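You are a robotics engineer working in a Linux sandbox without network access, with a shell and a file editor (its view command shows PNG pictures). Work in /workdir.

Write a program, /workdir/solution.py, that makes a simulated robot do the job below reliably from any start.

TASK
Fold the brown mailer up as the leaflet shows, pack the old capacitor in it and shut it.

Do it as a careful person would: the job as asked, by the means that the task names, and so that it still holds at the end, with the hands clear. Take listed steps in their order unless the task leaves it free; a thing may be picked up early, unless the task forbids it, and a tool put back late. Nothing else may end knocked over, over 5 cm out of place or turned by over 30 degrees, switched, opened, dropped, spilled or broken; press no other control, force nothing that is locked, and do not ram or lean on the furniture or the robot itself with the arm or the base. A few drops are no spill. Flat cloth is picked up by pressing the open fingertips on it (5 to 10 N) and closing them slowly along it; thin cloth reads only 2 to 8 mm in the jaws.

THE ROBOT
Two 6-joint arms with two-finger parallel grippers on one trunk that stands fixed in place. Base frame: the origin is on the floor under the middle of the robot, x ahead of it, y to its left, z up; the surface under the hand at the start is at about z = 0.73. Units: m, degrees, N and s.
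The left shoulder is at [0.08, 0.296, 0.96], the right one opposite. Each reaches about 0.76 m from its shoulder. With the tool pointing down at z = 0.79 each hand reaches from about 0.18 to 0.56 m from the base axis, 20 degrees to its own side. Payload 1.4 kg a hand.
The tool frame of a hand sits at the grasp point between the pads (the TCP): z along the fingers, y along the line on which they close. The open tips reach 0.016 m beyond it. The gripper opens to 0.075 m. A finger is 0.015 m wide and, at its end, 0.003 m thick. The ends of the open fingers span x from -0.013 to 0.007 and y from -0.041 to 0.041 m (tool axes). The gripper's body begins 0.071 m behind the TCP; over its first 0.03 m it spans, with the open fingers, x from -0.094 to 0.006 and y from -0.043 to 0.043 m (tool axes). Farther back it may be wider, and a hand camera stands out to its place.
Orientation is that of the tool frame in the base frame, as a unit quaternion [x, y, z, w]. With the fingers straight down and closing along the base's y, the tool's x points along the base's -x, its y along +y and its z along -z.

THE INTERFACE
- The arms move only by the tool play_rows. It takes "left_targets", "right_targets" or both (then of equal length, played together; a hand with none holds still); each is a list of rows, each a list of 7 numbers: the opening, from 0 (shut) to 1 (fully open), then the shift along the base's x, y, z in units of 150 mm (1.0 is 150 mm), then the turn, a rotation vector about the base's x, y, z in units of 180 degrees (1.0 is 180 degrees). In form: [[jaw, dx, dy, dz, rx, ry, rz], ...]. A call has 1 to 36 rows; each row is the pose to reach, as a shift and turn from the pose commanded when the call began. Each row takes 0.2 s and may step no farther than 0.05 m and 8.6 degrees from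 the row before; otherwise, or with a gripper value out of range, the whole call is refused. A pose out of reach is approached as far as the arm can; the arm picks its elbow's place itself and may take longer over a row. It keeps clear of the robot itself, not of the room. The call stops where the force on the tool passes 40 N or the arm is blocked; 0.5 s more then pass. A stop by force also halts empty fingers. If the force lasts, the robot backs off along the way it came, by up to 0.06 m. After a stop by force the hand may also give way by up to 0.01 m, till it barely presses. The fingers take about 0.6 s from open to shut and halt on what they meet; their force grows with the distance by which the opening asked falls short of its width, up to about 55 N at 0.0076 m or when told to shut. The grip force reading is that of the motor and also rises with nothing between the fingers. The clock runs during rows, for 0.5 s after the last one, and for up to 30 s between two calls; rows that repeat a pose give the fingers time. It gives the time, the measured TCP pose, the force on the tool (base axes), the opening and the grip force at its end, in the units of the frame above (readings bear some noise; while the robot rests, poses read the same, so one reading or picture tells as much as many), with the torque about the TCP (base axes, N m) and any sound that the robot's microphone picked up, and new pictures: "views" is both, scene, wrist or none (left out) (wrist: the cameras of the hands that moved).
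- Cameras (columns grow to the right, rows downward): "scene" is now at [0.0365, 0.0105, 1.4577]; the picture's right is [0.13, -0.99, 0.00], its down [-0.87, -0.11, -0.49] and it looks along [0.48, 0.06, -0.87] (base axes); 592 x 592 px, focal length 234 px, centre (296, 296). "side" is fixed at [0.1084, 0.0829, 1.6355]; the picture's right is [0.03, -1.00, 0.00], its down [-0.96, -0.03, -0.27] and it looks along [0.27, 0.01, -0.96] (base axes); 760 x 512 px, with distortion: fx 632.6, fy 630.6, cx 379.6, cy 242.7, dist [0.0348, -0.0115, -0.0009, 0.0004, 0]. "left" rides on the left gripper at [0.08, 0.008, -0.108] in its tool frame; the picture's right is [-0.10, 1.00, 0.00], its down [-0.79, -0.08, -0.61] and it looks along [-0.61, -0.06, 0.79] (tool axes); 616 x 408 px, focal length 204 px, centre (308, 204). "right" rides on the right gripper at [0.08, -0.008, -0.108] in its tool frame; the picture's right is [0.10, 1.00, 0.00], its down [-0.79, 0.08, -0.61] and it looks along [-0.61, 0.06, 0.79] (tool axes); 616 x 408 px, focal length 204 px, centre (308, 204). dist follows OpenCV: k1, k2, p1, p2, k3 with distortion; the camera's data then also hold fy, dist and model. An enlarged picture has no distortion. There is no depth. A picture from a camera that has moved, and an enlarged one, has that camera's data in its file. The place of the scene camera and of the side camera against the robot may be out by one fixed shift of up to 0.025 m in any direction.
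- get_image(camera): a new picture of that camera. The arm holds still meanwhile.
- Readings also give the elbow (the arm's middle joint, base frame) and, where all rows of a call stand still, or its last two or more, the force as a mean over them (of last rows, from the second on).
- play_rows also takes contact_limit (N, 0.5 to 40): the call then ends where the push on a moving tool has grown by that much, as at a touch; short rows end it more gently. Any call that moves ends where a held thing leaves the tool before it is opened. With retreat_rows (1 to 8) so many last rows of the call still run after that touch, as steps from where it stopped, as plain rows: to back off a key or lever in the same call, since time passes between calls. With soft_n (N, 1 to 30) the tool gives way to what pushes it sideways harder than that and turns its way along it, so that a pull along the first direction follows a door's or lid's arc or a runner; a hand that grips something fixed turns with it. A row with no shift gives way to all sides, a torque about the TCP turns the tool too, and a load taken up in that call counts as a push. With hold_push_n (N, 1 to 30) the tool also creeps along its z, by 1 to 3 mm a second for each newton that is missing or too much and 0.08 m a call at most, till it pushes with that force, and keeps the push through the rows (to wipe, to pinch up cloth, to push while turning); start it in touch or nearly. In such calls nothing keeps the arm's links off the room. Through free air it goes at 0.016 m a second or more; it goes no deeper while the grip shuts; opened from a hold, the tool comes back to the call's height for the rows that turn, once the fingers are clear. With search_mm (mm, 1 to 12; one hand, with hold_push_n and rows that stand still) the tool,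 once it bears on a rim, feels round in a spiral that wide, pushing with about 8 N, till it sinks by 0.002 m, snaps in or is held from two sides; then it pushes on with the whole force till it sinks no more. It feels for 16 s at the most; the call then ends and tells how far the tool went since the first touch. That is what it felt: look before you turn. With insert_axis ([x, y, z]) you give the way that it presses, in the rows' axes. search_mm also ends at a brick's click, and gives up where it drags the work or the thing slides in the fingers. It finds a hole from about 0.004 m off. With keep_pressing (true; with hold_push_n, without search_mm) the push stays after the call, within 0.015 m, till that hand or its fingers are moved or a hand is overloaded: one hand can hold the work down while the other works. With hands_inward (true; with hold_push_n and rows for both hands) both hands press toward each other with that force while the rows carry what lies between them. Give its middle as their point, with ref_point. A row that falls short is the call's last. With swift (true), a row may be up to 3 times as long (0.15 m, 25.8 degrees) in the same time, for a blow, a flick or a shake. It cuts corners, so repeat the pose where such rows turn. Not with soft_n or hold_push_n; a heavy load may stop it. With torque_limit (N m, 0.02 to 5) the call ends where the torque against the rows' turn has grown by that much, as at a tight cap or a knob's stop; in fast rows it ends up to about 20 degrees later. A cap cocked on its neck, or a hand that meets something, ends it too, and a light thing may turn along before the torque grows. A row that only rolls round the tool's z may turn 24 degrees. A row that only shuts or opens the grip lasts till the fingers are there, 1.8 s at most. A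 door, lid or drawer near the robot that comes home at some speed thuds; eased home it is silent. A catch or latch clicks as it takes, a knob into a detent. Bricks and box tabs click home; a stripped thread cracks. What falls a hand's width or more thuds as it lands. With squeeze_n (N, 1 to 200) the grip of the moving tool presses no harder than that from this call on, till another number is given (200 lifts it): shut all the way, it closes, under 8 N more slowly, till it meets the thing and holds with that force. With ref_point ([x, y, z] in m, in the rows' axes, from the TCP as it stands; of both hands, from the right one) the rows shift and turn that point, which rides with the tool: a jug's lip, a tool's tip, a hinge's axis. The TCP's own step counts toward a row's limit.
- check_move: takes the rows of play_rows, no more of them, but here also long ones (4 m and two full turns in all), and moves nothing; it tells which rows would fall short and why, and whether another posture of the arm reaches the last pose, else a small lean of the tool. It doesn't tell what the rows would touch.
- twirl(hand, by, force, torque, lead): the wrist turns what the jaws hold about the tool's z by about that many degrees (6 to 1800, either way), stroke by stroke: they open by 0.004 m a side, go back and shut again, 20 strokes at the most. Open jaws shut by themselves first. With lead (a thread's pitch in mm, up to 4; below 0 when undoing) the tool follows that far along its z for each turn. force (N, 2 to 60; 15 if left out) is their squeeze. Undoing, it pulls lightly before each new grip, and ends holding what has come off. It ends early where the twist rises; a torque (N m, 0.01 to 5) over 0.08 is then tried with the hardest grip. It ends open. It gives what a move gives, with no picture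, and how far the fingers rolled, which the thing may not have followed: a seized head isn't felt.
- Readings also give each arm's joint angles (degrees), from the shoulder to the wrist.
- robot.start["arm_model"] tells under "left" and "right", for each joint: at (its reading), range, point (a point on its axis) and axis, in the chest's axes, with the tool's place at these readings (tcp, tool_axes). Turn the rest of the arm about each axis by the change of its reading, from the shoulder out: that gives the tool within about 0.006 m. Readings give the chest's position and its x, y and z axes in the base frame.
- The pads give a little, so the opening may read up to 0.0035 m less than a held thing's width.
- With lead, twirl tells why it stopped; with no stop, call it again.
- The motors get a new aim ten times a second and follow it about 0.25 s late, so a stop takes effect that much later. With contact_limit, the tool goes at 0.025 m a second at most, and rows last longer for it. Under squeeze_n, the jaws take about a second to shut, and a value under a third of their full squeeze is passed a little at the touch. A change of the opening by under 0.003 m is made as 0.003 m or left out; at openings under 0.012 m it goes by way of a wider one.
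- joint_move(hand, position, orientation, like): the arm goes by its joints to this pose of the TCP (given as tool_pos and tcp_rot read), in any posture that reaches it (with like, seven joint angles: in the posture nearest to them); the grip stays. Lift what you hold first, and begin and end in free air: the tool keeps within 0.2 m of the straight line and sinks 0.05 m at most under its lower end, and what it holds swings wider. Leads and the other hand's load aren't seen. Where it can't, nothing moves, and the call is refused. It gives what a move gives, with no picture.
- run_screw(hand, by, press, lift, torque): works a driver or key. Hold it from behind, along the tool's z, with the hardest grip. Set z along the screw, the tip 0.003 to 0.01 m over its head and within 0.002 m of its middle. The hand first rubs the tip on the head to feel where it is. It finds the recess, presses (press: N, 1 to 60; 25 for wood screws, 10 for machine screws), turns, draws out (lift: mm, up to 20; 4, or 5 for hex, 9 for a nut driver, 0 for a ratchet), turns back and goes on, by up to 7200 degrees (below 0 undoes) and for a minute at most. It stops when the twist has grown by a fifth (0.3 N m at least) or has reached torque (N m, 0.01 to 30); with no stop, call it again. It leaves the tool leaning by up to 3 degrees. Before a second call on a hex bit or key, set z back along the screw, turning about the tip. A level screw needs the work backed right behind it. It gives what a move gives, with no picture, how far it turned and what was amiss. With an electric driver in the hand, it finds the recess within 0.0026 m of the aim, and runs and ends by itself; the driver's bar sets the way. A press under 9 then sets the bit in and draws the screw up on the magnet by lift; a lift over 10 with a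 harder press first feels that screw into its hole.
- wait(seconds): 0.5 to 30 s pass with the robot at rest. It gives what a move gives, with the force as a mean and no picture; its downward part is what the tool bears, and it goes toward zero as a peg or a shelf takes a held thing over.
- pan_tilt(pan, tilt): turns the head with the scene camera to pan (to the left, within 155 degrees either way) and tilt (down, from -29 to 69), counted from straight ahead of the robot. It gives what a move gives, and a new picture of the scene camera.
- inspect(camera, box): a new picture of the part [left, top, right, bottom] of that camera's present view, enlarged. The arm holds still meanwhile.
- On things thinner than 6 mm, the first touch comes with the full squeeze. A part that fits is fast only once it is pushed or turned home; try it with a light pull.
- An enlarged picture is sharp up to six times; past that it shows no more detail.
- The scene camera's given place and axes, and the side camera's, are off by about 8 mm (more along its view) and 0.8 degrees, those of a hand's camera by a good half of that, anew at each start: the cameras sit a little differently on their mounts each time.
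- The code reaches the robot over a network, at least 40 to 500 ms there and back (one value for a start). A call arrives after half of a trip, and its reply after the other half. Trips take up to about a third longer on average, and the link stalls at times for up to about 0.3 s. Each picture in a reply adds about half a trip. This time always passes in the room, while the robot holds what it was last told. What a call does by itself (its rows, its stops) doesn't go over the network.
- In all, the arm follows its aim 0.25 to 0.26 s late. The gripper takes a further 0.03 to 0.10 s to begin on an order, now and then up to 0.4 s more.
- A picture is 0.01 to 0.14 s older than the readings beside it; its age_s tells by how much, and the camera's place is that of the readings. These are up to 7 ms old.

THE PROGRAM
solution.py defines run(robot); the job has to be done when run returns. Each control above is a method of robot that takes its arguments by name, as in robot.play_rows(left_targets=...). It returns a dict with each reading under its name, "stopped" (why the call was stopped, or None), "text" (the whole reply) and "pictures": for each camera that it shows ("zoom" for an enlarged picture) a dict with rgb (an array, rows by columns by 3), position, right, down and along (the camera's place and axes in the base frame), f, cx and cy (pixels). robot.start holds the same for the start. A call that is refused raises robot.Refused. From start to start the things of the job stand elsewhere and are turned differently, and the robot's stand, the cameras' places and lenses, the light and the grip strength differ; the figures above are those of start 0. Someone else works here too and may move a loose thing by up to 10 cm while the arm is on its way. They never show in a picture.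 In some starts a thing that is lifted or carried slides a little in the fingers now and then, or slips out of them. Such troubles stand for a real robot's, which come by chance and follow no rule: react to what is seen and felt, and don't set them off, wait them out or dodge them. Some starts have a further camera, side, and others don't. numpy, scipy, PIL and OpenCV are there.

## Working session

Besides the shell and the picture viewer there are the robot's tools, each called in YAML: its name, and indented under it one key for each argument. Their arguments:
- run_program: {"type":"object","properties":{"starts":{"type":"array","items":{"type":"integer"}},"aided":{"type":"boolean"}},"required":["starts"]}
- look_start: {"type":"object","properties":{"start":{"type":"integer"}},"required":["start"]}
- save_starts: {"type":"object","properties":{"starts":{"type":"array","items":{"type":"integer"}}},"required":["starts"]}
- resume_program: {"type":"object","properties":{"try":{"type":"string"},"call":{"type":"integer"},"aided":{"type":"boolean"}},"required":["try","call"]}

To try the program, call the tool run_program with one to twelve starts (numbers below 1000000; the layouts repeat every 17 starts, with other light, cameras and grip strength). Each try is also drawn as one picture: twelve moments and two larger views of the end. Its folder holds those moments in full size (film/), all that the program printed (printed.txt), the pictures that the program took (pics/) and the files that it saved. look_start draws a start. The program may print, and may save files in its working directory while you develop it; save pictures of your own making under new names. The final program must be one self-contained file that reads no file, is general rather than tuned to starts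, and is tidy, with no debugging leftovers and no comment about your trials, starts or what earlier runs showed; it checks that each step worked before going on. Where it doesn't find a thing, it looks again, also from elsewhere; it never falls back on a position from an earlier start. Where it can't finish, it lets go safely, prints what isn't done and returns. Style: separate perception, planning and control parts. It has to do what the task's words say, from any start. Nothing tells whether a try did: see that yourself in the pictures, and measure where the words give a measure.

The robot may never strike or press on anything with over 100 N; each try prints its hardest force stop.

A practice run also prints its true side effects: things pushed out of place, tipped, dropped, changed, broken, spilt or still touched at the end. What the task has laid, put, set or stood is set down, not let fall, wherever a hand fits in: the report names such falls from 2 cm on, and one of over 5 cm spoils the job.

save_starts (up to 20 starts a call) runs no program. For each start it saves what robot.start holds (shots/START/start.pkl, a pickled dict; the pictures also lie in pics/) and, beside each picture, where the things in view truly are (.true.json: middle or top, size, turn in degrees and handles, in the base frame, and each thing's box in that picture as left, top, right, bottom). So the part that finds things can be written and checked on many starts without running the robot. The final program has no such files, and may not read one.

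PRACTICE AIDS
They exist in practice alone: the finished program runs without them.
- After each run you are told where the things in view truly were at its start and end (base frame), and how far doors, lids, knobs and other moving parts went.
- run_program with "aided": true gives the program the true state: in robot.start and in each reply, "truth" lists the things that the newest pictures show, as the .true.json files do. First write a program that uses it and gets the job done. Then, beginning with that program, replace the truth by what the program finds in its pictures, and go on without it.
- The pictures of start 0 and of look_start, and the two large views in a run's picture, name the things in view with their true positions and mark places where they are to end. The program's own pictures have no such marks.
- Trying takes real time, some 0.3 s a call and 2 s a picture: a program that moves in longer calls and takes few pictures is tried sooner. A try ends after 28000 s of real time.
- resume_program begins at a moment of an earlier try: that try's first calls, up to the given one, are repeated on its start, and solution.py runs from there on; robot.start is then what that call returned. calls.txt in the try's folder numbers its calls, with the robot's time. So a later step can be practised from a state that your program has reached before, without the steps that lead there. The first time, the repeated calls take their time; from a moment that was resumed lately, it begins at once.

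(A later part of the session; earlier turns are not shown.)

run_program:
  starts: [136,120,121,122,123,124,126,129,130,132,134,135]
  aided: false

```text
start 136: the program ran to its end; ended at 1351 s after 658 calls; force stops 0; side effects: none; picture: runs/083_start136/film.png
truly, at the start (base frame, m): brown mailer middle [0.35, 0.159, 0.731], turned -133.0 degrees; old capacitor middle [0.317, -0.072, 0.746], turned -130.0 degrees; brown mailer inside top [0.353, 0.156, 0.733], turned -133.0 degrees; brown mailer front wall middle [0.293, 0.213, 0.731], turned to 0.0 degrees (shut 90.0, open 0.0); brown mailer left front ear middle [0.371, 0.295, 0.731], turned to -0.0 degrees (shut 90.0, open 0.0); brown mailer left outer wall middle [0.432, 0.245, 0.731], turned to -0.0 degrees (shut 90.0, open 0.0); brown mailer left wall top middle [0.452, 0.266, 0.731], turned to 0.0 degrees (shut 90.0, open 0.0); brown mailer right front ear middle [0.215, 0.13, 0.731], turned to -0.0 degrees (shut 90.0, open 0.0); brown mailer back wall middle [0.408, 0.104, 0.731], turned to -0.0 degrees (shut 90.0, open 0.0); brown mailer left inner wall middle [0.471, 0.287, 0.731], turned to 0.0 degrees (shut 90.0, open 0.0); brown mailer right outer wall middle [0.268, 0.072, 0.731], turned to -0.0 degrees (shut 90.0, open 0.0); brown mailer left back ear middle [0.485, 0.187, 0.731], turned to 0.0 degrees (shut 90.0, open 0.0); brown mailer right wall top middle [0.248, 0.051, 0.731], turned to 0.0 degrees (shut 90.0, open 0.0); brown mailer right back ear middle [0.329, 0.023, 0.731], turned to 0.0 degrees (shut 90.0, open 0.0); brown mailer right inner wall middle [0.229, 0.031, 0.731], turned to 0.0 degrees (shut 90.0, open 0.0); brown mailer lid middle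 [0.464, 0.05, 0.731], turned to -0.0 degrees (shut 90.0, open 0.0)
truly, at the end (base frame, m): brown mailer middle [0.422, -0.015, 0.731], turned -91.0 degrees; old capacitor middle [0.412, -0.026, 0.749], turned -98.0 degrees; brown mailer inside top [0.426, -0.015, 0.733], turned -91.0 degrees; brown mailer right wall top middle [0.42, -0.105, 0.782], turned to 90.6 degrees (shut 90.0, open 0.0); brown mailer right outer wall middle [0.42, -0.108, 0.757], turned to 89.4 degrees (shut 90.0, open 0.0); brown mailer right front ear middle [0.389, -0.104, 0.756], turned to 89.5 degrees (shut 90.0, open 0.0); brown mailer right lid wing middle [0.42, -0.097, 0.762], turned to 88.7 degrees (shut 90.0, open 0.0); brown mailer right inner wall middle [0.42, -0.101, 0.757], turned to 88.6 degrees (shut 90.0, open 0.0); brown mailer right back ear middle [0.45, -0.106, 0.755], turned to 89.5 degrees (shut 90.0, open 0.0); brown mailer left wall top middle [0.424, 0.075, 0.783], turned to 79.4 degrees (shut 90.0, open 0.0); brown mailer left front ear middle [0.393, 0.076, 0.756], turned to 89.5 degrees (shut 90.0, open 0.0); brown mailer left outer wall middle [0.424, 0.079, 0.757], turned to 89.5 degrees (shut 90.0, open 0.0); brown mailer left inner wall middle [0.424, 0.072, 0.759], turned to 99.6 degrees (shut 90.0, open 0.0); brown mailer left lid wing middle [0.424, 0.065, 0.762], turned to 95.5 degrees (shut 90.0, open 0.0); brown mailer lid middle [0.423, -0.015, 0.78], turned to 91.5 degrees (shut 90.0, open 0.0); brown mailer left back ear middle [0.454, 0.075, 0.755], turned to 89.5 degrees (shut 90.0, open 0.0)
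truly, parts that move: brown mailer front wall turns from 90 (shut) to 0 (open) degrees: 0 at the start, 0 to 161 on the way, 89.3 at the end; brown mailer left front ear turns from 90 (shut) to 0 (open) degrees: -0 at the start, -78.3 to 161.3 on the way, 89.5 at the end; brown mailer left outer wall turns from 90 (shut) to 0 (open) degrees: -0 at the start, -0.8 to 90.7 on the way, 89.5 at the end; brown mailer left wall top turns from 90 (shut) to 0 (open) degrees: 0 at the start, 0 to 80.9 on the way, 79.4 at the end; brown mailer right front ear turns from 90 (shut) to 0 (open) degrees: -0 at the start, -78.3 to 162.8 on the way, 89.5 at the end; brown mailer back wall turns from 90 (shut) to 0 (open) degrees: -0 at the start, -0.1 to 153.6 on the way, 91.1 at the end; brown mailer left inner wall turns from 90 (shut) to 0 (open) degrees: 0 at the start, 0 to 137.3 on the way, 99.6 at the end; brown mailer right outer wall turns from 90 (shut) to 0 (open) degrees: -0 at the start, -0.1 to 90.7 on the way, 89.4 at the end
Trouble in moving the capacitor aside: the capacitor is not where it was.
Trouble in packing the capacitor: the capacitor slipped out of the jaws.
The mailer is folded, packed and shut.

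start 120: the program ran to its end; ended at 1154 s after 484 calls; force stops 0; side effects: none; picture: runs/083_start120/film.png
truly, at the start (base frame, m): brown mailer middle [0.527, 0.273, 0.731], turned 144.0 degrees; old capacitor middle [0.43, -0.101, 0.746], turned -170.0 degrees; brown mailer inside top [0.525, 0.27, 0.733], turned 144.0 degrees; brown mailer right lid wing middle [0.353, 0.202, 0.731], turned to 0.0 degrees (shut 90.0, open 0.0); brown mailer right back ear middle [0.39, 0.275, 0.731], turned to 0.0 degrees (shut 90.0, open 0.0); brown mailer right inner wall middle [0.384, 0.375, 0.731], turned to 0.0 degrees (shut 90.0, open 0.0); brown mailer right wall top middle [0.407, 0.359, 0.731], turned to 0.0 degrees (shut 90.0, open 0.0); brown mailer right outer wall middle [0.431, 0.342, 0.731], turned to -0.0 degrees (shut 90.0, open 0.0); brown mailer lid middle [0.435, 0.145, 0.731], turned to -0.0 degrees (shut 90.0, open 0.0); brown mailer back wall middle [0.481, 0.208, 0.731], turned to -0.0 degrees (shut 90.0, open 0.0); brown mailer tuck flap middle [0.392, 0.085, 0.731], turned to -0.0 degrees (shut 90.0, open 0.0); brown mailer right front ear middle [0.481, 0.402, 0.731], turned to -0.0 degrees (shut 90.0, open 0.0); brown mailer front wall middle [0.573, 0.337, 0.731], turned to 0.0 degrees (shut 90.0, open 0.0); brown mailer left lid wing middle [0.516, 0.085, 0.731], turned to 0.0 degrees (shut 90.0, open 0.0); brown mailer left back ear middle [0.574, 0.143, 0.731], turned to 0.0 degrees (shut 90.0, open 0.0); brown mailer left outer wall middle [0.624, 0.203, 0.731], turned to -0.0 degrees (shut 90.0, open 0.0)
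truly, at the end (base frame, m): brown mailer middle [0.42, 0.004, 0.731], turned -93.0 degrees; old capacitor middle [0.362, -0.301, 0.746], turned -179.0 degrees; brown mailer inside top [0.424, 0.004, 0.733], turned -93.0 degrees; brown mailer left inner wall middle [0.43, 0.177, 0.743], turned to 26.3 degrees (shut 90.0, open 0.0); brown mailer right inner wall middle [0.411, -0.151, 0.756], turned to 81.4 degrees (shut 90.0, open 0.0); brown mailer left lid wing middle [0.511, 0.099, 0.831], turned to 0.3 degrees (shut 90.0, open 0.0); brown mailer left wall top middle [0.428, 0.152, 0.732], turned to 0.4 degrees (shut 90.0, open 0.0); brown mailer left front ear middle [0.39, 0.097, 0.759], turned to 87.1 degrees (shut 90.0, open 0.0); brown mailer right lid wing middle [0.5, -0.101, 0.831], turned to 0.3 degrees (shut 90.0, open 0.0); brown mailer right wall top middle [0.411, -0.144, 0.732], turned to -0.0 degrees (shut 90.0, open 0.0); brown mailer right front ear middle [0.376, -0.094, 0.759], turned to 62.4 degrees (shut 90.0, open 0.0); brown mailer left outer wall middle [0.427, 0.123, 0.732], turned to 0.2 degrees (shut 90.0, open 0.0); brown mailer left back ear middle [0.464, 0.093, 0.761], turned to 86.8 degrees (shut 90.0, open 0.0); brown mailer right outer wall middle [0.413, -0.115, 0.732], turned to 0.0 degrees (shut 90.0, open 0.0); brown mailer right back ear middle [0.453, -0.086, 0.761], turned to 94.8 degrees (shut 90.0, open 0.0); brown mailer tuck flap middle [0.52, -0.002, 0.902], turned to 22.2 degrees (shut 90.0, open 0.0)
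truly, parts that move: brown mailer right lid wing turns from 90 (shut) to 0 (open) degrees: 0 at the start, 0 to 0.7 on the way, 0.3 at the end; brown mailer right back ear turns from 90 (shut) to 0 (open) degrees: 0 at the start, -47.2 to 167.7 on the way, 94.8 at the end; brown mailer right inner wall turns from 90 (shut) to 0 (open) degrees: 0 at the start, -0.1 to 138.3 on the way, 81.4 at the end; brown mailer right wall top turns from 90 (shut) to 0 (open) degrees: 0 at the start, -0.3 to 10.7 on the way, -0 at the end; brown mailer right outer wall turns from 90 (shut) to 0 (open) degrees: -0 at the start, -0.1 to 1.4 on the way, 0 at the end; brown mailer lid turns from 90 (shut) to 0 (open) degrees: -0 at the start, -1.8 to 7.7 on the way, -1.3 at the end; brown mailer back wall turns from 90 (shut) to 0 (open) degrees: -0 at the start, -0 to 154.4 on the way, 72.9 at the end; brown mailer tuck flap turns from 90 (shut) to 0 (open) degrees: -0 at the start, -0 to 50.1 on the way, 22.2 at the end
Trouble in curling a flap: the finger slipped off the flap.
Not done: locking the sides, packing the capacitor, shutting the mailer (folding the ears has failed too often).

start 121: the program ran to its end; ended at 1121 s after 582 calls; force stops 0; side effects: none; picture: runs/083_start121/film.png
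truly, at the start (base frame, m): brown mailer middle [0.372, 0.198, 0.731], turned 178.0 degrees; old capacitor middle [0.529, -0.173, 0.746], turned -155.0 degrees; brown mailer inside top [0.372, 0.194, 0.733], turned 178.0 degrees; brown mailer front wall middle [0.374, 0.277, 0.731], turned to 0.0 degrees (shut 90.0, open 0.0); brown mailer right front ear middle [0.261, 0.279, 0.731], turned to -0.0 degrees (shut 90.0, open 0.0); brown mailer right outer wall middle [0.253, 0.201, 0.731], turned to -0.0 degrees (shut 90.0, open 0.0); brown mailer right wall top middle [0.224, 0.202, 0.731], turned to -0.0 degrees (shut 90.0, open 0.0); brown mailer back wall middle [0.37, 0.118, 0.731], turned to -0.0 degrees (shut 90.0, open 0.0); brown mailer left front ear middle [0.487, 0.273, 0.731], turned to -0.0 degrees (shut 90.0, open 0.0); brown mailer left outer wall middle [0.491, 0.195, 0.731], turned to -0.0 degrees (shut 90.0, open 0.0); brown mailer right back ear middle [0.257, 0.123, 0.731], turned to 0.0 degrees (shut 90.0, open 0.0); brown mailer right inner wall middle [0.196, 0.203, 0.731], turned to -0.0 degrees (shut 90.0, open 0.0); brown mailer left wall top middle [0.52, 0.194, 0.731], turned to 0.0 degrees (shut 90.0, open 0.0); brown mailer left back ear middle [0.483, 0.117, 0.731], turned to 0.0 degrees (shut 90.0, open 0.0); brown mailer left inner wall middle [0.548, 0.193, 0.731], turned to 0.0 degrees (shut 90.0, open 0.0); brown mailer lid middle [0.368, 0.041, 0.731], turned to -0.0 degrees (shut 90.0, open 0.0)
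truly, at the end (base frame, m): brown mailer middle [0.406, -0.014, 0.731], turned -89.0 degrees; old capacitor middle [0.404, -0.031, 0.749], turned -87.0 degrees; brown mailer inside top [0.41, -0.014, 0.733], turned -89.0 degrees; brown mailer right wall top middle [0.407, -0.104, 0.783], turned to 87.3 degrees (shut 90.0, open 0.0); brown mailer right outer wall middle [0.407, -0.108, 0.757], turned to 89.4 degrees (shut 90.0, open 0.0); brown mailer right front ear middle [0.376, -0.105, 0.756], turned to 89.5 degrees (shut 90.0, open 0.0); brown mailer right lid wing middle [0.407, -0.097, 0.762], turned to 88.8 degrees (shut 90.0, open 0.0); brown mailer right inner wall middle [0.407, -0.101, 0.758], turned to 91.8 degrees (shut 90.0, open 0.0); brown mailer right back ear middle [0.437, -0.104, 0.755], turned to 89.5 degrees (shut 90.0, open 0.0); brown mailer left wall top middle [0.404, 0.076, 0.783], turned to 79.2 degrees (shut 90.0, open 0.0); brown mailer left outer wall middle [0.404, 0.079, 0.757], turned to 89.6 degrees (shut 90.0, open 0.0); brown mailer left front ear middle [0.373, 0.075, 0.756], turned to 89.5 degrees (shut 90.0, open 0.0); brown mailer left inner wall middle [0.404, 0.072, 0.759], turned to 99.8 degrees (shut 90.0, open 0.0); brown mailer left lid wing middle [0.404, 0.068, 0.762], turned to 88.8 degrees (shut 90.0, open 0.0); brown mailer left back ear middle [0.434, 0.077, 0.755], turned to 89.5 degrees (shut 90.0, open 0.0); brown mailer lid middle [0.406, -0.014, 0.78], turned to 91.5 degrees (shut 90.0, open 0.0)
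truly, parts that move: brown mailer front wall turns from 90 (shut) to 0 (open) degrees: 0 at the start, 0 to 163.1 on the way, 89.3 at the end; brown mailer right front ear turns from 90 (shut) to 0 (open) degrees: -0 at the start, -78.8 to 161.7 on the way, 89.5 at the end; brown mailer right outer wall turns from 90 (shut) to 0 (open) degrees: -0 at the start, -0.1 to 90.7 on the way, 89.4 at the end; brown mailer right wall top turns from 90 (shut) to 0 (open) degrees: -0 at the start, -1.1 to 88.9 on the way, 87.3 at the end; brown mailer back wall turns from 90 (shut) to 0 (open) degrees: -0 at the start, -0 to 151.2 on the way, 91.1 at the end; brown mailer left front ear turns from 90 (shut) to 0 (open) degrees: -0 at the start, -78.8 to 161.7 on the way, 89.5 at the end; brown mailer left outer wall turns from 90 (shut) to 0 (open) degrees: -0 at the start, -0.1 to 90.7 on the way, 89.6 at the end; brown mailer right back ear turns from 90 (shut) to 0 (open) degrees: 0 at the start, -35 to 153.3 on the way, 89.5 at the end
The mailer is folded, packed and shut.

start 122: the program ran to its end; ended at 1236 s after 630 calls; force stops 0; side effects: none; picture: runs/083_start122/film.png
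truly, at the start (base frame, m): brown mailer middle [0.392, 0.292, 0.731], turned -158.0 degrees; old capacitor middle [0.355, -0.083, 0.746], turned 35.0 degrees; brown mailer inside top [0.393, 0.288, 0.733], turned -158.0 degrees; brown mailer front wall middle [0.362, 0.365, 0.731], turned to 0.0 degrees (shut 90.0, open 0.0); brown mailer right front ear middle [0.257, 0.321, 0.731], turned to -0.0 degrees (shut 90.0, open 0.0); brown mailer left front ear middle [0.467, 0.407, 0.731], turned to -0.0 degrees (shut 90.0, open 0.0); brown mailer right outer wall middle [0.282, 0.247, 0.731], turned to -0.0 degrees (shut 90.0, open 0.0); brown mailer left outer wall middle [0.502, 0.337, 0.731], turned to -0.0 degrees (shut 90.0, open 0.0); brown mailer right wall top middle [0.255, 0.236, 0.731], turned to -0.0 degrees (shut 90.0, open 0.0); brown mailer back wall middle [0.422, 0.218, 0.731], turned to -0.0 degrees (shut 90.0, open 0.0); brown mailer right lid wing middle [0.359, 0.107, 0.731], turned to 0.0 degrees (shut 90.0, open 0.0); brown mailer left wall top middle [0.529, 0.348, 0.731], turned to 0.0 degrees (shut 90.0, open 0.0); brown mailer right inner wall middle [0.229, 0.225, 0.731], turned to -0.0 degrees (shut 90.0, open 0.0); brown mailer right back ear middle [0.316, 0.177, 0.731], turned to 0.0 degrees (shut 90.0, open 0.0); brown mailer left inner wall middle [0.555, 0.358, 0.731], turned to 0.0 degrees (shut 90.0, open 0.0); brown mailer left back ear middle [0.526, 0.262, 0.731], turned to 0.0 degrees (shut 90.0, open 0.0)
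truly, at the end (base frame, m): brown mailer middle [0.404, -0.009, 0.731], turned -90.0 degrees; old capacitor middle [0.415, 0.005, 0.749], turned 93.0 degrees; brown mailer inside top [0.408, -0.009, 0.733], turned -90.0 degrees; brown mailer right wall top middle [0.404, -0.099, 0.783], turned to 83.1 degrees (shut 90.0, open 0.0); brown mailer left wall top middle [0.404, 0.082, 0.783], turned to 83.5 degrees (shut 90.0, open 0.0); brown mailer right outer wall middle [0.404, -0.102, 0.757], turned to 89.5 degrees (shut 90.0, open 0.0); brown mailer right front ear middle [0.373, -0.099, 0.756], turned to 89.5 degrees (shut 90.0, open 0.0); brown mailer right lid wing middle [0.404, -0.091, 0.762], turned to 88.8 degrees (shut 90.0, open 0.0); brown mailer right inner wall middle [0.404, -0.095, 0.758], turned to 96.1 degrees (shut 90.0, open 0.0); brown mailer right back ear middle [0.434, -0.099, 0.755], turned to 89.5 degrees (shut 90.0, open 0.0); brown mailer left outer wall middle [0.404, 0.085, 0.757], turned to 89.5 degrees (shut 90.0, open 0.0); brown mailer left front ear middle [0.373, 0.081, 0.756], turned to 89.5 degrees (shut 90.0, open 0.0); brown mailer left lid wing middle [0.404, 0.074, 0.762], turned to 88.8 degrees (shut 90.0, open 0.0); brown mailer left inner wall middle [0.404, 0.078, 0.758], turned to 95.6 degrees (shut 90.0, open 0.0); brown mailer left back ear middle [0.434, 0.081, 0.755], turned to 89.5 degrees (shut 90.0, open 0.0); brown mailer lid middle [0.404, -0.009, 0.78], turned to 91.5 degrees (shut 90.0, open 0.0)
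truly, parts that move: brown mailer front wall turns from 90 (shut) to 0 (open) degrees: 0 at the start, 0 to 152.9 on the way, 89.3 at the end; brown mailer right front ear turns from 90 (shut) to 0 (open) degrees: -0 at the start, -41.3 to 165.7 on the way, 89.5 at the end; brown mailer left front ear turns from 90 (shut) to 0 (open) degrees: -0 at the start, -41.3 to 159.3 on the way, 89.5 at the end; brown mailer right outer wall turns from 90 (shut) to 0 (open) degrees: -0 at the start, -0.1 to 90.7 on the way, 89.5 at the end; brown mailer left outer wall turns from 90 (shut) to 0 (open) degrees: -0 at the start, -0.1 to 90.7 on the way, 89.5 at the end; brown mailer right wall top turns from 90 (shut) to 0 (open) degrees: -0 at the start, -1.4 to 84.6 on the way, 83.1 at the end; brown mailer back wall turns from 90 (shut) to 0 (open) degrees: -0 at the start, -0 to 153.3 on the way, 91.1 at the end; brown mailer right lid wing turns from 90 (shut) to 0 (open) degrees: 0 at the start, 0 to 166.4 on the way, 88.8 at the end
The mailer is folded, packed and shut.

start 123: the program ran to its end; ended at 1371 s after 644 calls; force stops 0; side effects: none; picture: runs/083_start123/film.png
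truly, at the start (base frame, m): brown mailer middle [0.404, 0.347, 0.731], turned -131.0 degrees; old capacitor middle [0.528, 0.028, 0.746], turned -68.0 degrees; brown mailer inside top [0.407, 0.344, 0.733], turned -131.0 degrees; brown mailer right front ear middle [0.27, 0.313, 0.731], turned to -0.0 degrees (shut 90.0, open 0.0); brown mailer right outer wall middle [0.325, 0.258, 0.731], turned to -0.0 degrees (shut 90.0, open 0.0); brown mailer right wall top middle [0.306, 0.236, 0.731], turned to 0.0 degrees (shut 90.0, open 0.0); brown mailer right inner wall middle [0.287, 0.215, 0.731], turned to 0.0 degrees (shut 90.0, open 0.0); brown mailer front wall middle [0.344, 0.399, 0.731], turned to 0.0 degrees (shut 90.0, open 0.0); brown mailer right back ear middle [0.388, 0.21, 0.731], turned to 0.0 degrees (shut 90.0, open 0.0); brown mailer back wall middle [0.463, 0.295, 0.731], turned to -0.0 degrees (shut 90.0, open 0.0); brown mailer left front ear middle [0.42, 0.484, 0.731], turned to -0.0 degrees (shut 90.0, open 0.0); brown mailer right lid wing middle [0.457, 0.167, 0.731], turned to 0.0 degrees (shut 90.0, open 0.0); brown mailer left outer wall middle [0.482, 0.437, 0.731], turned to -0.0 degrees (shut 90.0, open 0.0); brown mailer lid middle [0.522, 0.243, 0.731], turned to -0.0 degrees (shut 90.0, open 0.0); brown mailer left wall top middle [0.501, 0.458, 0.731], turned to 0.0 degrees (shut 90.0, open 0.0); brown mailer left back ear middle [0.537, 0.381, 0.731], turned to 0.0 degrees (shut 90.0, open 0.0)
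truly, at the end (base frame, m): brown mailer middle [0.409, 0.0, 0.731], turned -88.0 degrees; old capacitor middle [0.403, 0.004, 0.749], turned 94.0 degrees; brown mailer inside top [0.413, 0.0, 0.733], turned -88.0 degrees; brown mailer left wall top middle [0.405, 0.09, 0.783], turned to 79.0 degrees (shut 90.0, open 0.0); brown mailer left front ear middle [0.375, 0.088, 0.756], turned to 89.5 degrees (shut 90.0, open 0.0); brown mailer right wall top middle [0.413, -0.09, 0.783], turned to 85.0 degrees (shut 90.0, open 0.0); brown mailer left outer wall middle [0.405, 0.093, 0.757], turned to 89.6 degrees (shut 90.0, open 0.0); brown mailer left inner wall middle [0.406, 0.086, 0.759], turned to 100.0 degrees (shut 90.0, open 0.0); brown mailer left lid wing middle [0.406, 0.082, 0.762], turned to 89.7 degrees (shut 90.0, open 0.0); brown mailer right front ear middle [0.382, -0.092, 0.756], turned to 89.5 degrees (shut 90.0, open 0.0); brown mailer left back ear middle [0.436, 0.091, 0.755], turned to 89.5 degrees (shut 90.0, open 0.0); brown mailer right outer wall middle [0.413, -0.094, 0.757], turned to 89.5 degrees (shut 90.0, open 0.0); brown mailer right lid wing middle [0.413, -0.083, 0.762], turned to 88.8 degrees (shut 90.0, open 0.0); brown mailer right inner wall middle [0.413, -0.087, 0.758], turned to 94.2 degrees (shut 90.0, open 0.0); brown mailer right back ear middle [0.443, -0.089, 0.755], turned to 89.5 degrees (shut 90.0, open 0.0); brown mailer front wall middle [0.355, -0.003, 0.757], turned to 89.3 degrees (shut 90.0, open 0.0)
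truly, parts that move: brown mailer right front ear turns from 90 (shut) to 0 (open) degrees: -0 at the start, -35.4 to 162.9 on the way, 89.5 at the end; brown mailer right outer wall turns from 90 (shut) to 0 (open) degrees: -0 at the start, -0.7 to 90.7 on the way, 89.5 at the end; brown mailer right wall top turns from 90 (shut) to 0 (open) degrees: 0 at the start, -1.8 to 86.5 on the way, 85 at the end; brown mailer right inner wall turns from 90 (shut) to 0 (open) degrees: 0 at the start, -0.1 to 139.6 on the way, 94.2 at the end; brown mailer front wall turns from 90 (shut) to 0 (open) degrees: 0 at the start, 0 to 151.2 on the way, 89.3 at the end; brown mailer right back ear turns from 90 (shut) to 0 (open) degrees: 0 at the start, -42.2 to 156 on the way, 89.5 at the end; brown mailer back wall turns from 90 (shut) to 0 (open) degrees: -0 at the start, -0.2 to 153.1 on the way, 91.1 at the end; brown mailer left front ear turns from 90 (shut) to 0 (open) degrees: -0 at the start, -35.4 to 161.3 on the way, 89.5 at the end
Trouble in curling a flap: the finger slipped off the flap.
Trouble in sliding the mailer: the mailer has been moved.
The mailer is folded, packed and shut.

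start 124: the program ran to its end; ended at 1345 s after 630 calls; force stops 0; side effects: none; picture: runs/083_start124/film.png
truly, at the start (base frame, m): brown mailer middle [0.504, 0.256, 0.731], turned -103.0 degrees; old capacitor middle [0.443, 0.006, 0.746], turned -22.0 degrees; brown mailer inside top [0.508, 0.255, 0.733], turned -103.0 degrees; brown mailer front wall middle [0.426, 0.273, 0.731], turned to 0.0 degrees (shut 90.0, open 0.0); brown mailer right front ear middle [0.402, 0.163, 0.731], turned to -0.0 degrees (shut 90.0, open 0.0); brown mailer left front ear middle [0.453, 0.384, 0.731], turned to -0.0 degrees (shut 90.0, open 0.0); brown mailer right outer wall middle [0.477, 0.14, 0.731], turned to -0.0 degrees (shut 90.0, open 0.0); brown mailer left outer wall middle [0.53, 0.372, 0.731], turned to -0.0 degrees (shut 90.0, open 0.0); brown mailer right wall top middle [0.471, 0.112, 0.731], turned to 0.0 degrees (shut 90.0, open 0.0); brown mailer left wall top middle [0.536, 0.4, 0.731], turned to 0.0 degrees (shut 90.0, open 0.0); brown mailer right inner wall middle [0.465, 0.084, 0.731], turned to 0.0 degrees (shut 90.0, open 0.0); brown mailer back wall middle [0.581, 0.238, 0.731], turned to -0.0 degrees (shut 90.0, open 0.0); brown mailer left inner wall middle [0.543, 0.428, 0.731], turned to 0.0 degrees (shut 90.0, open 0.0); brown mailer right back ear middle [0.555, 0.128, 0.731], turned to 0.0 degrees (shut 90.0, open 0.0); brown mailer left back ear middle [0.605, 0.349, 0.731], turned to 0.0 degrees (shut 90.0, open 0.0); brown mailer lid middle [0.657, 0.221, 0.731], turned to -0.0 degrees (shut 90.0, open 0.0)
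truly, at the end (base frame, m): brown mailer middle [0.405, -0.01, 0.731], turned -88.0 degrees; old capacitor middle [0.392, -0.019, 0.749], turned 89.0 degrees; brown mailer inside top [0.409, -0.009, 0.733], turned -88.0 degrees; brown mailer right wall top middle [0.407, -0.1, 0.783], turned to 80.7 degrees (shut 90.0, open 0.0); brown mailer left wall top middle [0.402, 0.081, 0.783], turned to 83.0 degrees (shut 90.0, open 0.0); brown mailer right front ear middle [0.377, -0.101, 0.756], turned to 89.5 degrees (shut 90.0, open 0.0); brown mailer right outer wall middle [0.408, -0.103, 0.757], turned to 89.5 degrees (shut 90.0, open 0.0); brown mailer right lid wing middle [0.407, -0.092, 0.762], turned to 89.6 degrees (shut 90.0, open 0.0); brown mailer right inner wall middle [0.407, -0.096, 0.758], turned to 98.4 degrees (shut 90.0, open 0.0); brown mailer left front ear middle [0.371, 0.08, 0.756], turned to 89.5 degrees (shut 90.0, open 0.0); brown mailer left outer wall middle [0.402, 0.084, 0.757], turned to 89.5 degrees (shut 90.0, open 0.0); brown mailer left lid wing middle [0.403, 0.072, 0.762], turned to 90.7 degrees (shut 90.0, open 0.0); brown mailer left inner wall middle [0.402, 0.077, 0.758], turned to 96.1 degrees (shut 90.0, open 0.0); brown mailer right back ear middle [0.438, -0.099, 0.755], turned to 89.5 degrees (shut 90.0, open 0.0); brown mailer left back ear middle [0.432, 0.081, 0.755], turned to 89.5 degrees (shut 90.0, open 0.0); brown mailer lid middle [0.405, -0.01, 0.78], turned to 91.5 degrees (shut 90.0, open 0.0)
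truly, parts that move: brown mailer front wall turns from 90 (shut) to 0 (open) degrees: 0 at the start, 0 to 162.8 on the way, 89.3 at the end; brown mailer right front ear turns from 90 (shut) to 0 (open) degrees: -0 at the start, -77.7 to 165.4 on the way, 89.5 at the end; brown mailer left front ear turns from 90 (shut) to 0 (open) degrees: -0 at the start, -77.7 to 160.9 on the way, 89.5 at the end; brown mailer right outer wall turns from 90 (shut) to 0 (open) degrees: -0 at the start, -0.1 to 90.7 on the way, 89.5 at the end; brown mailer left outer wall turns from 90 (shut) to 0 (open) degrees: -0 at the start, -0.1 to 90.7 on the way, 89.5 at the end; brown mailer right wall top turns from 90 (shut) to 0 (open) degrees: 0 at the start, -1.1 to 82.2 on the way, 80.7 at the end; brown mailer left wall top turns from 90 (shut) to 0 (open) degrees: 0 at the start, -1.5 to 84.5 on the way, 83 at the end; brown mailer right inner wall turns from 90 (shut) to 0 (open) degrees: 0 at the start, -0.1 to 136.7 on the way, 98.4 at the end
Trouble in packing the capacitor: the capacitor is not where it was.
The mailer is folded, packed and shut.

start 126: the program ran to its end; ended at 1124 s after 628 calls; force stops 0; side effects: none; picture: runs/083_start126/film.png
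truly, at the start (base frame, m): brown mailer middle [0.364, 0.199, 0.731], turned -79.0 degrees; old capacitor middle [0.351, -0.083, 0.746], turned -156.0 degrees; brown mailer inside top [0.367, 0.2, 0.733], turned -79.0 degrees; brown mailer right front ear middle [0.308, 0.073, 0.731], turned to -0.0 degrees (shut 90.0, open 0.0); brown mailer left outer wall middle [0.341, 0.316, 0.731], turned to -0.0 degrees (shut 90.0, open 0.0); brown mailer left wall top middle [0.336, 0.344, 0.731], turned to 0.0 degrees (shut 90.0, open 0.0); brown mailer left inner wall middle [0.33, 0.372, 0.731], turned to 0.0 degrees (shut 90.0, open 0.0); brown mailer left back ear middle [0.419, 0.325, 0.731], turned to 0.0 degrees (shut 90.0, open 0.0); brown mailer right inner wall middle [0.397, 0.026, 0.731], turned to 0.0 degrees (shut 90.0, open 0.0); brown mailer left front ear middle [0.265, 0.296, 0.731], turned to -0.0 degrees (shut 90.0, open 0.0); brown mailer right wall top middle [0.391, 0.054, 0.731], turned to 0.0 degrees (shut 90.0, open 0.0); brown mailer right outer wall middle [0.386, 0.082, 0.731], turned to -0.0 degrees (shut 90.0, open 0.0); brown mailer back wall middle [0.442, 0.214, 0.731], turned to -0.0 degrees (shut 90.0, open 0.0); brown mailer left lid wing middle [0.501, 0.328, 0.731], turned to 0.0 degrees (shut 90.0, open 0.0); brown mailer front wall middle [0.286, 0.184, 0.731], turned to 0.0 degrees (shut 90.0, open 0.0); brown mailer lid middle [0.518, 0.229, 0.731], turned to -0.0 degrees (shut 90.0, open 0.0)
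truly, at the end (base frame, m): brown mailer middle [0.424, -0.015, 0.731], turned -90.0 degrees; old capacitor middle [0.413, -0.03, 0.749], turned -92.0 degrees; brown mailer inside top [0.428, -0.015, 0.733], turned -90.0 degrees; brown mailer right wall top middle [0.424, -0.105, 0.783], turned to 84.3 degrees (shut 90.0, open 0.0); brown mailer right front ear middle [0.393, -0.105, 0.756], turned to 89.5 degrees (shut 90.0, open 0.0); brown mailer right outer wall middle [0.424, -0.108, 0.757], turned to 89.5 degrees (shut 90.0, open 0.0); brown mailer left wall top middle [0.423, 0.075, 0.783], turned to 81.0 degrees (shut 90.0, open 0.0); brown mailer right lid wing middle [0.424, -0.097, 0.762], turned to 88.8 degrees (shut 90.0, open 0.0); brown mailer right inner wall middle [0.424, -0.101, 0.758], turned to 94.9 degrees (shut 90.0, open 0.0); brown mailer right back ear middle [0.454, -0.105, 0.755], turned to 89.5 degrees (shut 90.0, open 0.0); brown mailer left front ear middle [0.392, 0.075, 0.756], turned to 89.5 degrees (shut 90.0, open 0.0); brown mailer left outer wall middle [0.423, 0.079, 0.757], turned to 89.5 degrees (shut 90.0, open 0.0); brown mailer left lid wing middle [0.424, 0.067, 0.762], turned to 88.8 degrees (shut 90.0, open 0.0); brown mailer left inner wall middle [0.423, 0.072, 0.758], turned to 98.1 degrees (shut 90.0, open 0.0); brown mailer left back ear middle [0.453, 0.075, 0.755], turned to 89.5 degrees (shut 90.0, open 0.0); brown mailer lid middle [0.424, -0.015, 0.78], turned to 91.5 degrees (shut 90.0, open 0.0)
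truly, parts that move: brown mailer right front ear turns from 90 (shut) to 0 (open) degrees: -0 at the start, -78.7 to 162.4 on the way, 89.5 at the end; brown mailer left outer wall turns from 90 (shut) to 0 (open) degrees: -0 at the start, -0.1 to 90.7 on the way, 89.5 at the end; brown mailer left wall top turns from 90 (shut) to 0 (open) degrees: 0 at the start, -1.5 to 82.5 on the way, 81 at the end; brown mailer left inner wall turns from 90 (shut) to 0 (open) degrees: 0 at the start, -0.1 to 140 on the way, 98.1 at the end; brown mailer left back ear turns from 90 (shut) to 0 (open) degrees: 0 at the start, -38.2 to 153 on the way, 89.5 at the end; brown mailer right inner wall turns from 90 (shut) to 0 (open) degrees: 0 at the start, 0 to 133.9 on the way, 94.9 at the end; brown mailer left front ear turns from 90 (shut) to 0 (open) degrees: -0 at the start, -78.7 to 161.4 on the way, 89.5 at the end; brown mailer right wall top turns from 90 (shut) to 0 (open) degrees: 0 at the start, -1.3 to 85.8 on the way, 84.3 at the end
The mailer is folded, packed and shut.

start 129: the program ran to its end; ended at 1235 s after 610 calls; force stops 0; side effects: none; picture: runs/083_start129/film.png
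truly, at the start (base frame, m): brown mailer middle [0.465, 0.164, 0.731], turned -117.0 degrees; old capacitor middle [0.478, -0.145, 0.746], turned -58.0 degrees; brown mailer inside top [0.468, 0.162, 0.733], turned -117.0 degrees; brown mailer right front ear middle [0.343, 0.099, 0.731], turned to -0.0 degrees (shut 90.0, open 0.0); brown mailer front wall middle [0.394, 0.2, 0.731], turned to 0.0 degrees (shut 90.0, open 0.0); brown mailer right outer wall middle [0.41, 0.058, 0.731], turned to -0.0 degrees (shut 90.0, open 0.0); brown mailer right wall top middle [0.397, 0.032, 0.731], turned to 0.0 degrees (shut 90.0, open 0.0); brown mailer right inner wall middle [0.384, 0.007, 0.731], turned to 0.0 degrees (shut 90.0, open 0.0); brown mailer left front ear middle [0.447, 0.3, 0.731], turned to -0.0 degrees (shut 90.0, open 0.0); brown mailer right back ear middle [0.482, 0.027, 0.731], turned to 0.0 degrees (shut 90.0, open 0.0); brown mailer back wall middle [0.535, 0.127, 0.731], turned to -0.0 degrees (shut 90.0, open 0.0); brown mailer left outer wall middle [0.519, 0.269, 0.731], turned to -0.0 degrees (shut 90.0, open 0.0); brown mailer left wall top middle [0.533, 0.295, 0.731], turned to 0.0 degrees (shut 90.0, open 0.0); brown mailer left inner wall middle [0.546, 0.32, 0.731], turned to 0.0 degrees (shut 90.0, open 0.0); brown mailer left back ear middle [0.586, 0.228, 0.731], turned to 0.0 degrees (shut 90.0, open 0.0); brown mailer right lid wing middle [0.559, 0.002, 0.731], turned to 0.0 degrees (shut 90.0, open 0.0)
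truly, at the end (base frame, m): brown mailer middle [0.413, -0.011, 0.731], turned -88.0 degrees; old capacitor middle [0.404, -0.007, 0.749], turned 98.0 degrees; brown mailer inside top [0.417, -0.01, 0.733], turned -88.0 degrees; brown mailer left wall top middle [0.41, 0.08, 0.783], turned to 85.1 degrees (shut 90.0, open 0.0); brown mailer right wall top middle [0.416, -0.101, 0.783], turned to 88.4 degrees (shut 90.0, open 0.0); brown mailer left front ear middle [0.379, 0.079, 0.756], turned to 89.5 degrees (shut 90.0, open 0.0); brown mailer left outer wall middle [0.41, 0.083, 0.757], turned to 89.5 degrees (shut 90.0, open 0.0); brown mailer right front ear middle [0.385, -0.102, 0.756], turned to 89.5 degrees (shut 90.0, open 0.0); brown mailer left inner wall middle [0.41, 0.076, 0.758], turned to 94.1 degrees (shut 90.0, open 0.0); brown mailer left lid wing middle [0.411, 0.07, 0.762], turned to 95.4 degrees (shut 90.0, open 0.0); brown mailer left back ear middle [0.44, 0.08, 0.755], turned to 89.5 degrees (shut 90.0, open 0.0); brown mailer right outer wall middle [0.416, -0.104, 0.757], turned to 89.4 degrees (shut 90.0, open 0.0); brown mailer right lid wing middle [0.416, -0.093, 0.762], turned to 88.8 degrees (shut 90.0, open 0.0); brown mailer right inner wall middle [0.416, -0.097, 0.758], turned to 90.8 degrees (shut 90.0, open 0.0); brown mailer right back ear middle [0.446, -0.1, 0.755], turned to 89.5 degrees (shut 90.0, open 0.0); brown mailer front wall middle [0.359, -0.012, 0.757], turned to 89.3 degrees (shut 90.0, open 0.0)
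truly, parts that move: brown mailer right front ear turns from 90 (shut) to 0 (open) degrees: -0 at the start, -73 to 163.3 on the way, 89.5 at the end; brown mailer front wall turns from 90 (shut) to 0 (open) degrees: 0 at the start, 0 to 159.4 on the way, 89.3 at the end; brown mailer right outer wall turns from 90 (shut) to 0 (open) degrees: -0 at the start, -0.1 to 90.7 on the way, 89.4 at the end; brown mailer right wall top turns from 90 (shut) to 0 (open) degrees: 0 at the start, -1.3 to 89.9 on the way, 88.4 at the end; brown mailer right inner wall turns from 90 (shut) to 0 (open) degrees: 0 at the start, -0.1 to 135.4 on the way, 90.8 at the end; brown mailer left front ear turns from 90 (shut) to 0 (open) degrees: -0 at the start, -73 to 161.7 on the way, 89.5 at the end; brown mailer right back ear turns from 90 (shut) to 0 (open) degrees: 0 at the start, -63.9 to 156.4 on the way, 89.5 at the end; brown mailer back wall turns from 90 (shut) to 0 (open) degrees: -0 at the start, -0.1 to 159.5 on the way, 91.1 at the end
The mailer is folded, packed and shut.

start 130: the program ran to its end; ended at 1161 s after 645 calls; force stops 0; side effects: none; picture: runs/083_start130/film.png
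truly, at the start (base frame, m): brown mailer middle [0.443, 0.049, 0.731], turned -59.0 degrees; old capacitor middle [0.435, -0.309, 0.746], turned 135.0 degrees; brown mailer inside top [0.447, 0.051, 0.733], turned -59.0 degrees; brown mailer left front ear middle [0.318, 0.106, 0.731], turned to -0.0 degrees (shut 90.0, open 0.0); brown mailer left outer wall middle [0.382, 0.151, 0.731], turned to -0.0 degrees (shut 90.0, open 0.0); brown mailer left wall top middle [0.367, 0.175, 0.731], turned to 0.0 degrees (shut 90.0, open 0.0); brown mailer left inner wall middle [0.352, 0.2, 0.731], turned to 0.0 degrees (shut 90.0, open 0.0); brown mailer front wall middle [0.375, 0.008, 0.731], turned to 0.0 degrees (shut 90.0, open 0.0); brown mailer left back ear middle [0.452, 0.186, 0.731], turned to 0.0 degrees (shut 90.0, open 0.0); brown mailer back wall middle [0.511, 0.09, 0.731], turned to -0.0 degrees (shut 90.0, open 0.0); brown mailer right front ear middle [0.435, -0.089, 0.731], turned to -0.0 degrees (shut 90.0, open 0.0); brown mailer left lid wing middle [0.527, 0.217, 0.731], turned to 0.0 degrees (shut 90.0, open 0.0); brown mailer right outer wall middle [0.505, -0.053, 0.731], turned to -0.0 degrees (shut 90.0, open 0.0); brown mailer lid middle [0.578, 0.13, 0.731], turned to -0.0 degrees (shut 90.0, open 0.0); brown mailer right wall top middle [0.519, -0.078, 0.731], turned to 0.0 degrees (shut 90.0, open 0.0); brown mailer right back ear middle [0.569, -0.008, 0.731], turned to 0.0 degrees (shut 90.0, open 0.0)
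truly, at the end (base frame, m): brown mailer middle [0.416, -0.011, 0.731], turned -90.0 degrees; old capacitor middle [0.402, -0.027, 0.749], turned -96.0 degrees; brown mailer inside top [0.42, -0.011, 0.733], turned -90.0 degrees; brown mailer right wall top middle [0.416, -0.101, 0.783], turned to 86.4 degrees (shut 90.0, open 0.0); brown mailer right front ear middle [0.385, -0.101, 0.756], turned to 89.5 degrees (shut 90.0, open 0.0); brown mailer right outer wall middle [0.416, -0.104, 0.757], turned to 89.4 degrees (shut 90.0, open 0.0); brown mailer right lid wing middle [0.416, -0.093, 0.762], turned to 88.8 degrees (shut 90.0, open 0.0); brown mailer right inner wall middle [0.416, -0.097, 0.758], turned to 92.8 degrees (shut 90.0, open 0.0); brown mailer right back ear middle [0.446, -0.101, 0.755], turned to 89.5 degrees (shut 90.0, open 0.0); brown mailer left wall top middle [0.416, 0.08, 0.783], turned to 85.2 degrees (shut 90.0, open 0.0); brown mailer lid middle [0.417, -0.011, 0.78], turned to 91.5 degrees (shut 90.0, open 0.0); brown mailer front wall middle [0.362, -0.011, 0.757], turned to 89.3 degrees (shut 90.0, open 0.0); brown mailer tuck flap middle [0.365, -0.011, 0.756], turned to 88.0 degrees (shut 90.0, open 0.0); brown mailer left outer wall middle [0.416, 0.083, 0.757], turned to 89.5 degrees (shut 90.0, open 0.0); brown mailer left front ear middle [0.385, 0.079, 0.756], turned to 89.5 degrees (shut 90.0, open 0.0); brown mailer left lid wing middle [0.416, 0.072, 0.762], turned to 88.8 degrees (shut 90.0, open 0.0)
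truly, parts that move: brown mailer left front ear turns from 90 (shut) to 0 (open) degrees: -0 at the start, -77.9 to 161.2 on the way, 89.5 at the end; brown mailer left outer wall turns from 90 (shut) to 0 (open) degrees: -0 at the start, -0.1 to 90.7 on the way, 89.5 at the end; brown mailer left wall top turns from 90 (shut) to 0 (open) degrees: 0 at the start, -1.3 to 86.8 on the way, 85.2 at the end; brown mailer left inner wall turns from 90 (shut) to 0 (open) degrees: 0 at the start, -0.1 to 133.8 on the way, 93.9 at the end; brown mailer front wall turns from 90 (shut) to 0 (open) degrees: 0 at the start, 0 to 162.8 on the way, 89.3 at the end; brown mailer left back ear turns from 90 (shut) to 0 (open) degrees: 0 at the start, -37.3 to 155.4 on the way, 89.5 at the end; brown mailer back wall turns from 90 (shut) to 0 (open) degrees: -0 at the start, -0 to 151.9 on the way, 91.1 at the end; brown mailer right front ear turns from 90 (shut) to 0 (open) degrees: -0 at the start, -77.9 to 161.2 on the way, 89.5 at the end
Trouble in sliding the mailer: the mailer has been moved.
The mailer is folded, packed and shut.

start 132: the program ran to its end; ended at 1233 s after 619 calls; force stops 0; side effects: none; picture: runs/083_start132/film.png
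truly, at the start (base frame, m): brown mailer middle [0.447, 0.237, 0.731], turned -133.0 degrees; old capacitor middle [0.562, -0.075, 0.746], turned 139.0 degrees; brown mailer inside top [0.45, 0.234, 0.733], turned -133.0 degrees; brown mailer right front ear middle [0.312, 0.207, 0.731], turned to -0.0 degrees (shut 90.0, open 0.0); brown mailer front wall middle [0.389, 0.291, 0.731], turned to 0.0 degrees (shut 90.0, open 0.0); brown mailer right outer wall middle [0.366, 0.15, 0.731], turned to -0.0 degrees (shut 90.0, open 0.0); brown mailer right wall top middle [0.346, 0.129, 0.731], turned to 0.0 degrees (shut 90.0, open 0.0); brown mailer right inner wall middle [0.327, 0.108, 0.731], turned to 0.0 degrees (shut 90.0, open 0.0); brown mailer right back ear middle [0.427, 0.101, 0.731], turned to 0.0 degrees (shut 90.0, open 0.0); brown mailer back wall middle [0.505, 0.183, 0.731], turned to -0.0 degrees (shut 90.0, open 0.0); brown mailer left front ear middle [0.467, 0.373, 0.731], turned to -0.0 degrees (shut 90.0, open 0.0); brown mailer left outer wall middle [0.528, 0.324, 0.731], turned to -0.0 degrees (shut 90.0, open 0.0); brown mailer right lid wing middle [0.494, 0.055, 0.731], turned to 0.0 degrees (shut 90.0, open 0.0); brown mailer left wall top middle [0.548, 0.345, 0.731], turned to 0.0 degrees (shut 90.0, open 0.0); brown mailer left back ear middle [0.581, 0.266, 0.731], turned to 0.0 degrees (shut 90.0, open 0.0); brown mailer lid middle [0.562, 0.129, 0.731], turned to -0.0 degrees (shut 90.0, open 0.0)
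truly, at the end (base frame, m): brown mailer middle [0.41, -0.01, 0.731], turned -90.0 degrees; old capacitor middle [0.391, -0.011, 0.749], turned 87.0 degrees; brown mailer inside top [0.414, -0.01, 0.733], turned -90.0 degrees; brown mailer right wall top middle [0.41, -0.1, 0.783], turned to 84.8 degrees (shut 90.0, open 0.0); brown mailer right front ear middle [0.38, -0.1, 0.756], turned to 89.5 degrees (shut 90.0, open 0.0); brown mailer right outer wall middle [0.41, -0.103, 0.757], turned to 89.5 degrees (shut 90.0, open 0.0); brown mailer right inner wall middle [0.41, -0.096, 0.758], turned to 94.4 degrees (shut 90.0, open 0.0); brown mailer right lid wing middle [0.411, -0.092, 0.762], turned to 88.8 degrees (shut 90.0, open 0.0); brown mailer right back ear middle [0.441, -0.1, 0.755], turned to 89.5 degrees (shut 90.0, open 0.0); brown mailer left wall top middle [0.41, 0.08, 0.783], turned to 79.7 degrees (shut 90.0, open 0.0); brown mailer lid middle [0.411, -0.01, 0.78], turned to 91.5 degrees (shut 90.0, open 0.0); brown mailer left outer wall middle [0.41, 0.084, 0.757], turned to 89.5 degrees (shut 90.0, open 0.0); brown mailer left front ear middle [0.38, 0.08, 0.756], turned to 89.5 degrees (shut 90.0, open 0.0); brown mailer left inner wall middle [0.41, 0.077, 0.759], turned to 99.3 degrees (shut 90.0, open 0.0); brown mailer left lid wing middle [0.411, 0.073, 0.762], turned to 88.8 degrees (shut 90.0, open 0.0); brown mailer front wall middle [0.356, -0.01, 0.757], turned to 89.3 degrees (shut 90.0, open 0.0)
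truly, parts that move: brown mailer right front ear turns from 90 (shut) to 0 (open) degrees: -0 at the start, -77.9 to 162.6 on the way, 89.5 at the end; brown mailer front wall turns from 90 (shut) to 0 (open) degrees: 0 at the start, 0 to 162.8 on the way, 89.3 at the end; brown mailer right outer wall turns from 90 (shut) to 0 (open) degrees: -0 at the start, -0.1 to 90.7 on the way, 89.5 at the end; brown mailer right wall top turns from 90 (shut) to 0 (open) degrees: 0 at the start, -1.4 to 86.3 on the way, 84.8 at the end; brown mailer right inner wall turns from 90 (shut) to 0 (open) degrees: 0 at the start, 0 to 136.1 on the way, 94.4 at the end; brown mailer right back ear turns from 90 (shut) to 0 (open) degrees: 0 at the start, -44.4 to 155.2 on the way, 89.5 at the end; brown mailer back wall turns from 90 (shut) to 0 (open) degrees: -0 at the start, -0 to 153.7 on the way, 91.1 at the end; brown mailer left front ear turns from 90 (shut) to 0 (open) degrees: -0 at the start, -77.9 to 163.1 on the way, 89.5 at the end
The mailer is folded, packed and shut.

start 134: the program ran to its end; ended at 1200 s after 588 calls; force stops 0; side effects: none; picture: runs/083_start134/film.png
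truly, at the start (base frame, m): brown mailer middle [0.375, 0.099, 0.731], turned -66.0 degrees; old capacitor middle [0.405, -0.228, 0.746], turned -160.0 degrees; brown mailer inside top [0.379, 0.101, 0.733], turned -66.0 degrees; brown mailer left outer wall middle [0.328, 0.209, 0.731], turned to -0.0 degrees (shut 90.0, open 0.0); brown mailer left wall top middle [0.316, 0.235, 0.731], turned to 0.0 degrees (shut 90.0, open 0.0); brown mailer left inner wall middle [0.305, 0.261, 0.731], turned to 0.0 degrees (shut 90.0, open 0.0); brown mailer left back ear middle [0.402, 0.235, 0.731], turned to 0.0 degrees (shut 90.0, open 0.0); brown mailer left front ear middle [0.258, 0.172, 0.731], turned to -0.0 degrees (shut 90.0, open 0.0); brown mailer back wall middle [0.448, 0.131, 0.731], turned to -0.0 degrees (shut 90.0, open 0.0); brown mailer front wall middle [0.303, 0.068, 0.731], turned to 0.0 degrees (shut 90.0, open 0.0); brown mailer left lid wing middle [0.481, 0.255, 0.731], turned to 0.0 degrees (shut 90.0, open 0.0); brown mailer right front ear middle [0.349, -0.036, 0.731], turned to -0.0 degrees (shut 90.0, open 0.0); brown mailer lid middle [0.52, 0.162, 0.731], turned to -0.0 degrees (shut 90.0, open 0.0); brown mailer right inner wall middle [0.446, -0.062, 0.731], turned to 0.0 degrees (shut 90.0, open 0.0); brown mailer right wall top middle [0.434, -0.036, 0.731], turned to 0.0 degrees (shut 90.0, open 0.0); brown mailer right outer wall middle [0.423, -0.01, 0.731], turned to -0.0 degrees (shut 90.0, open 0.0)
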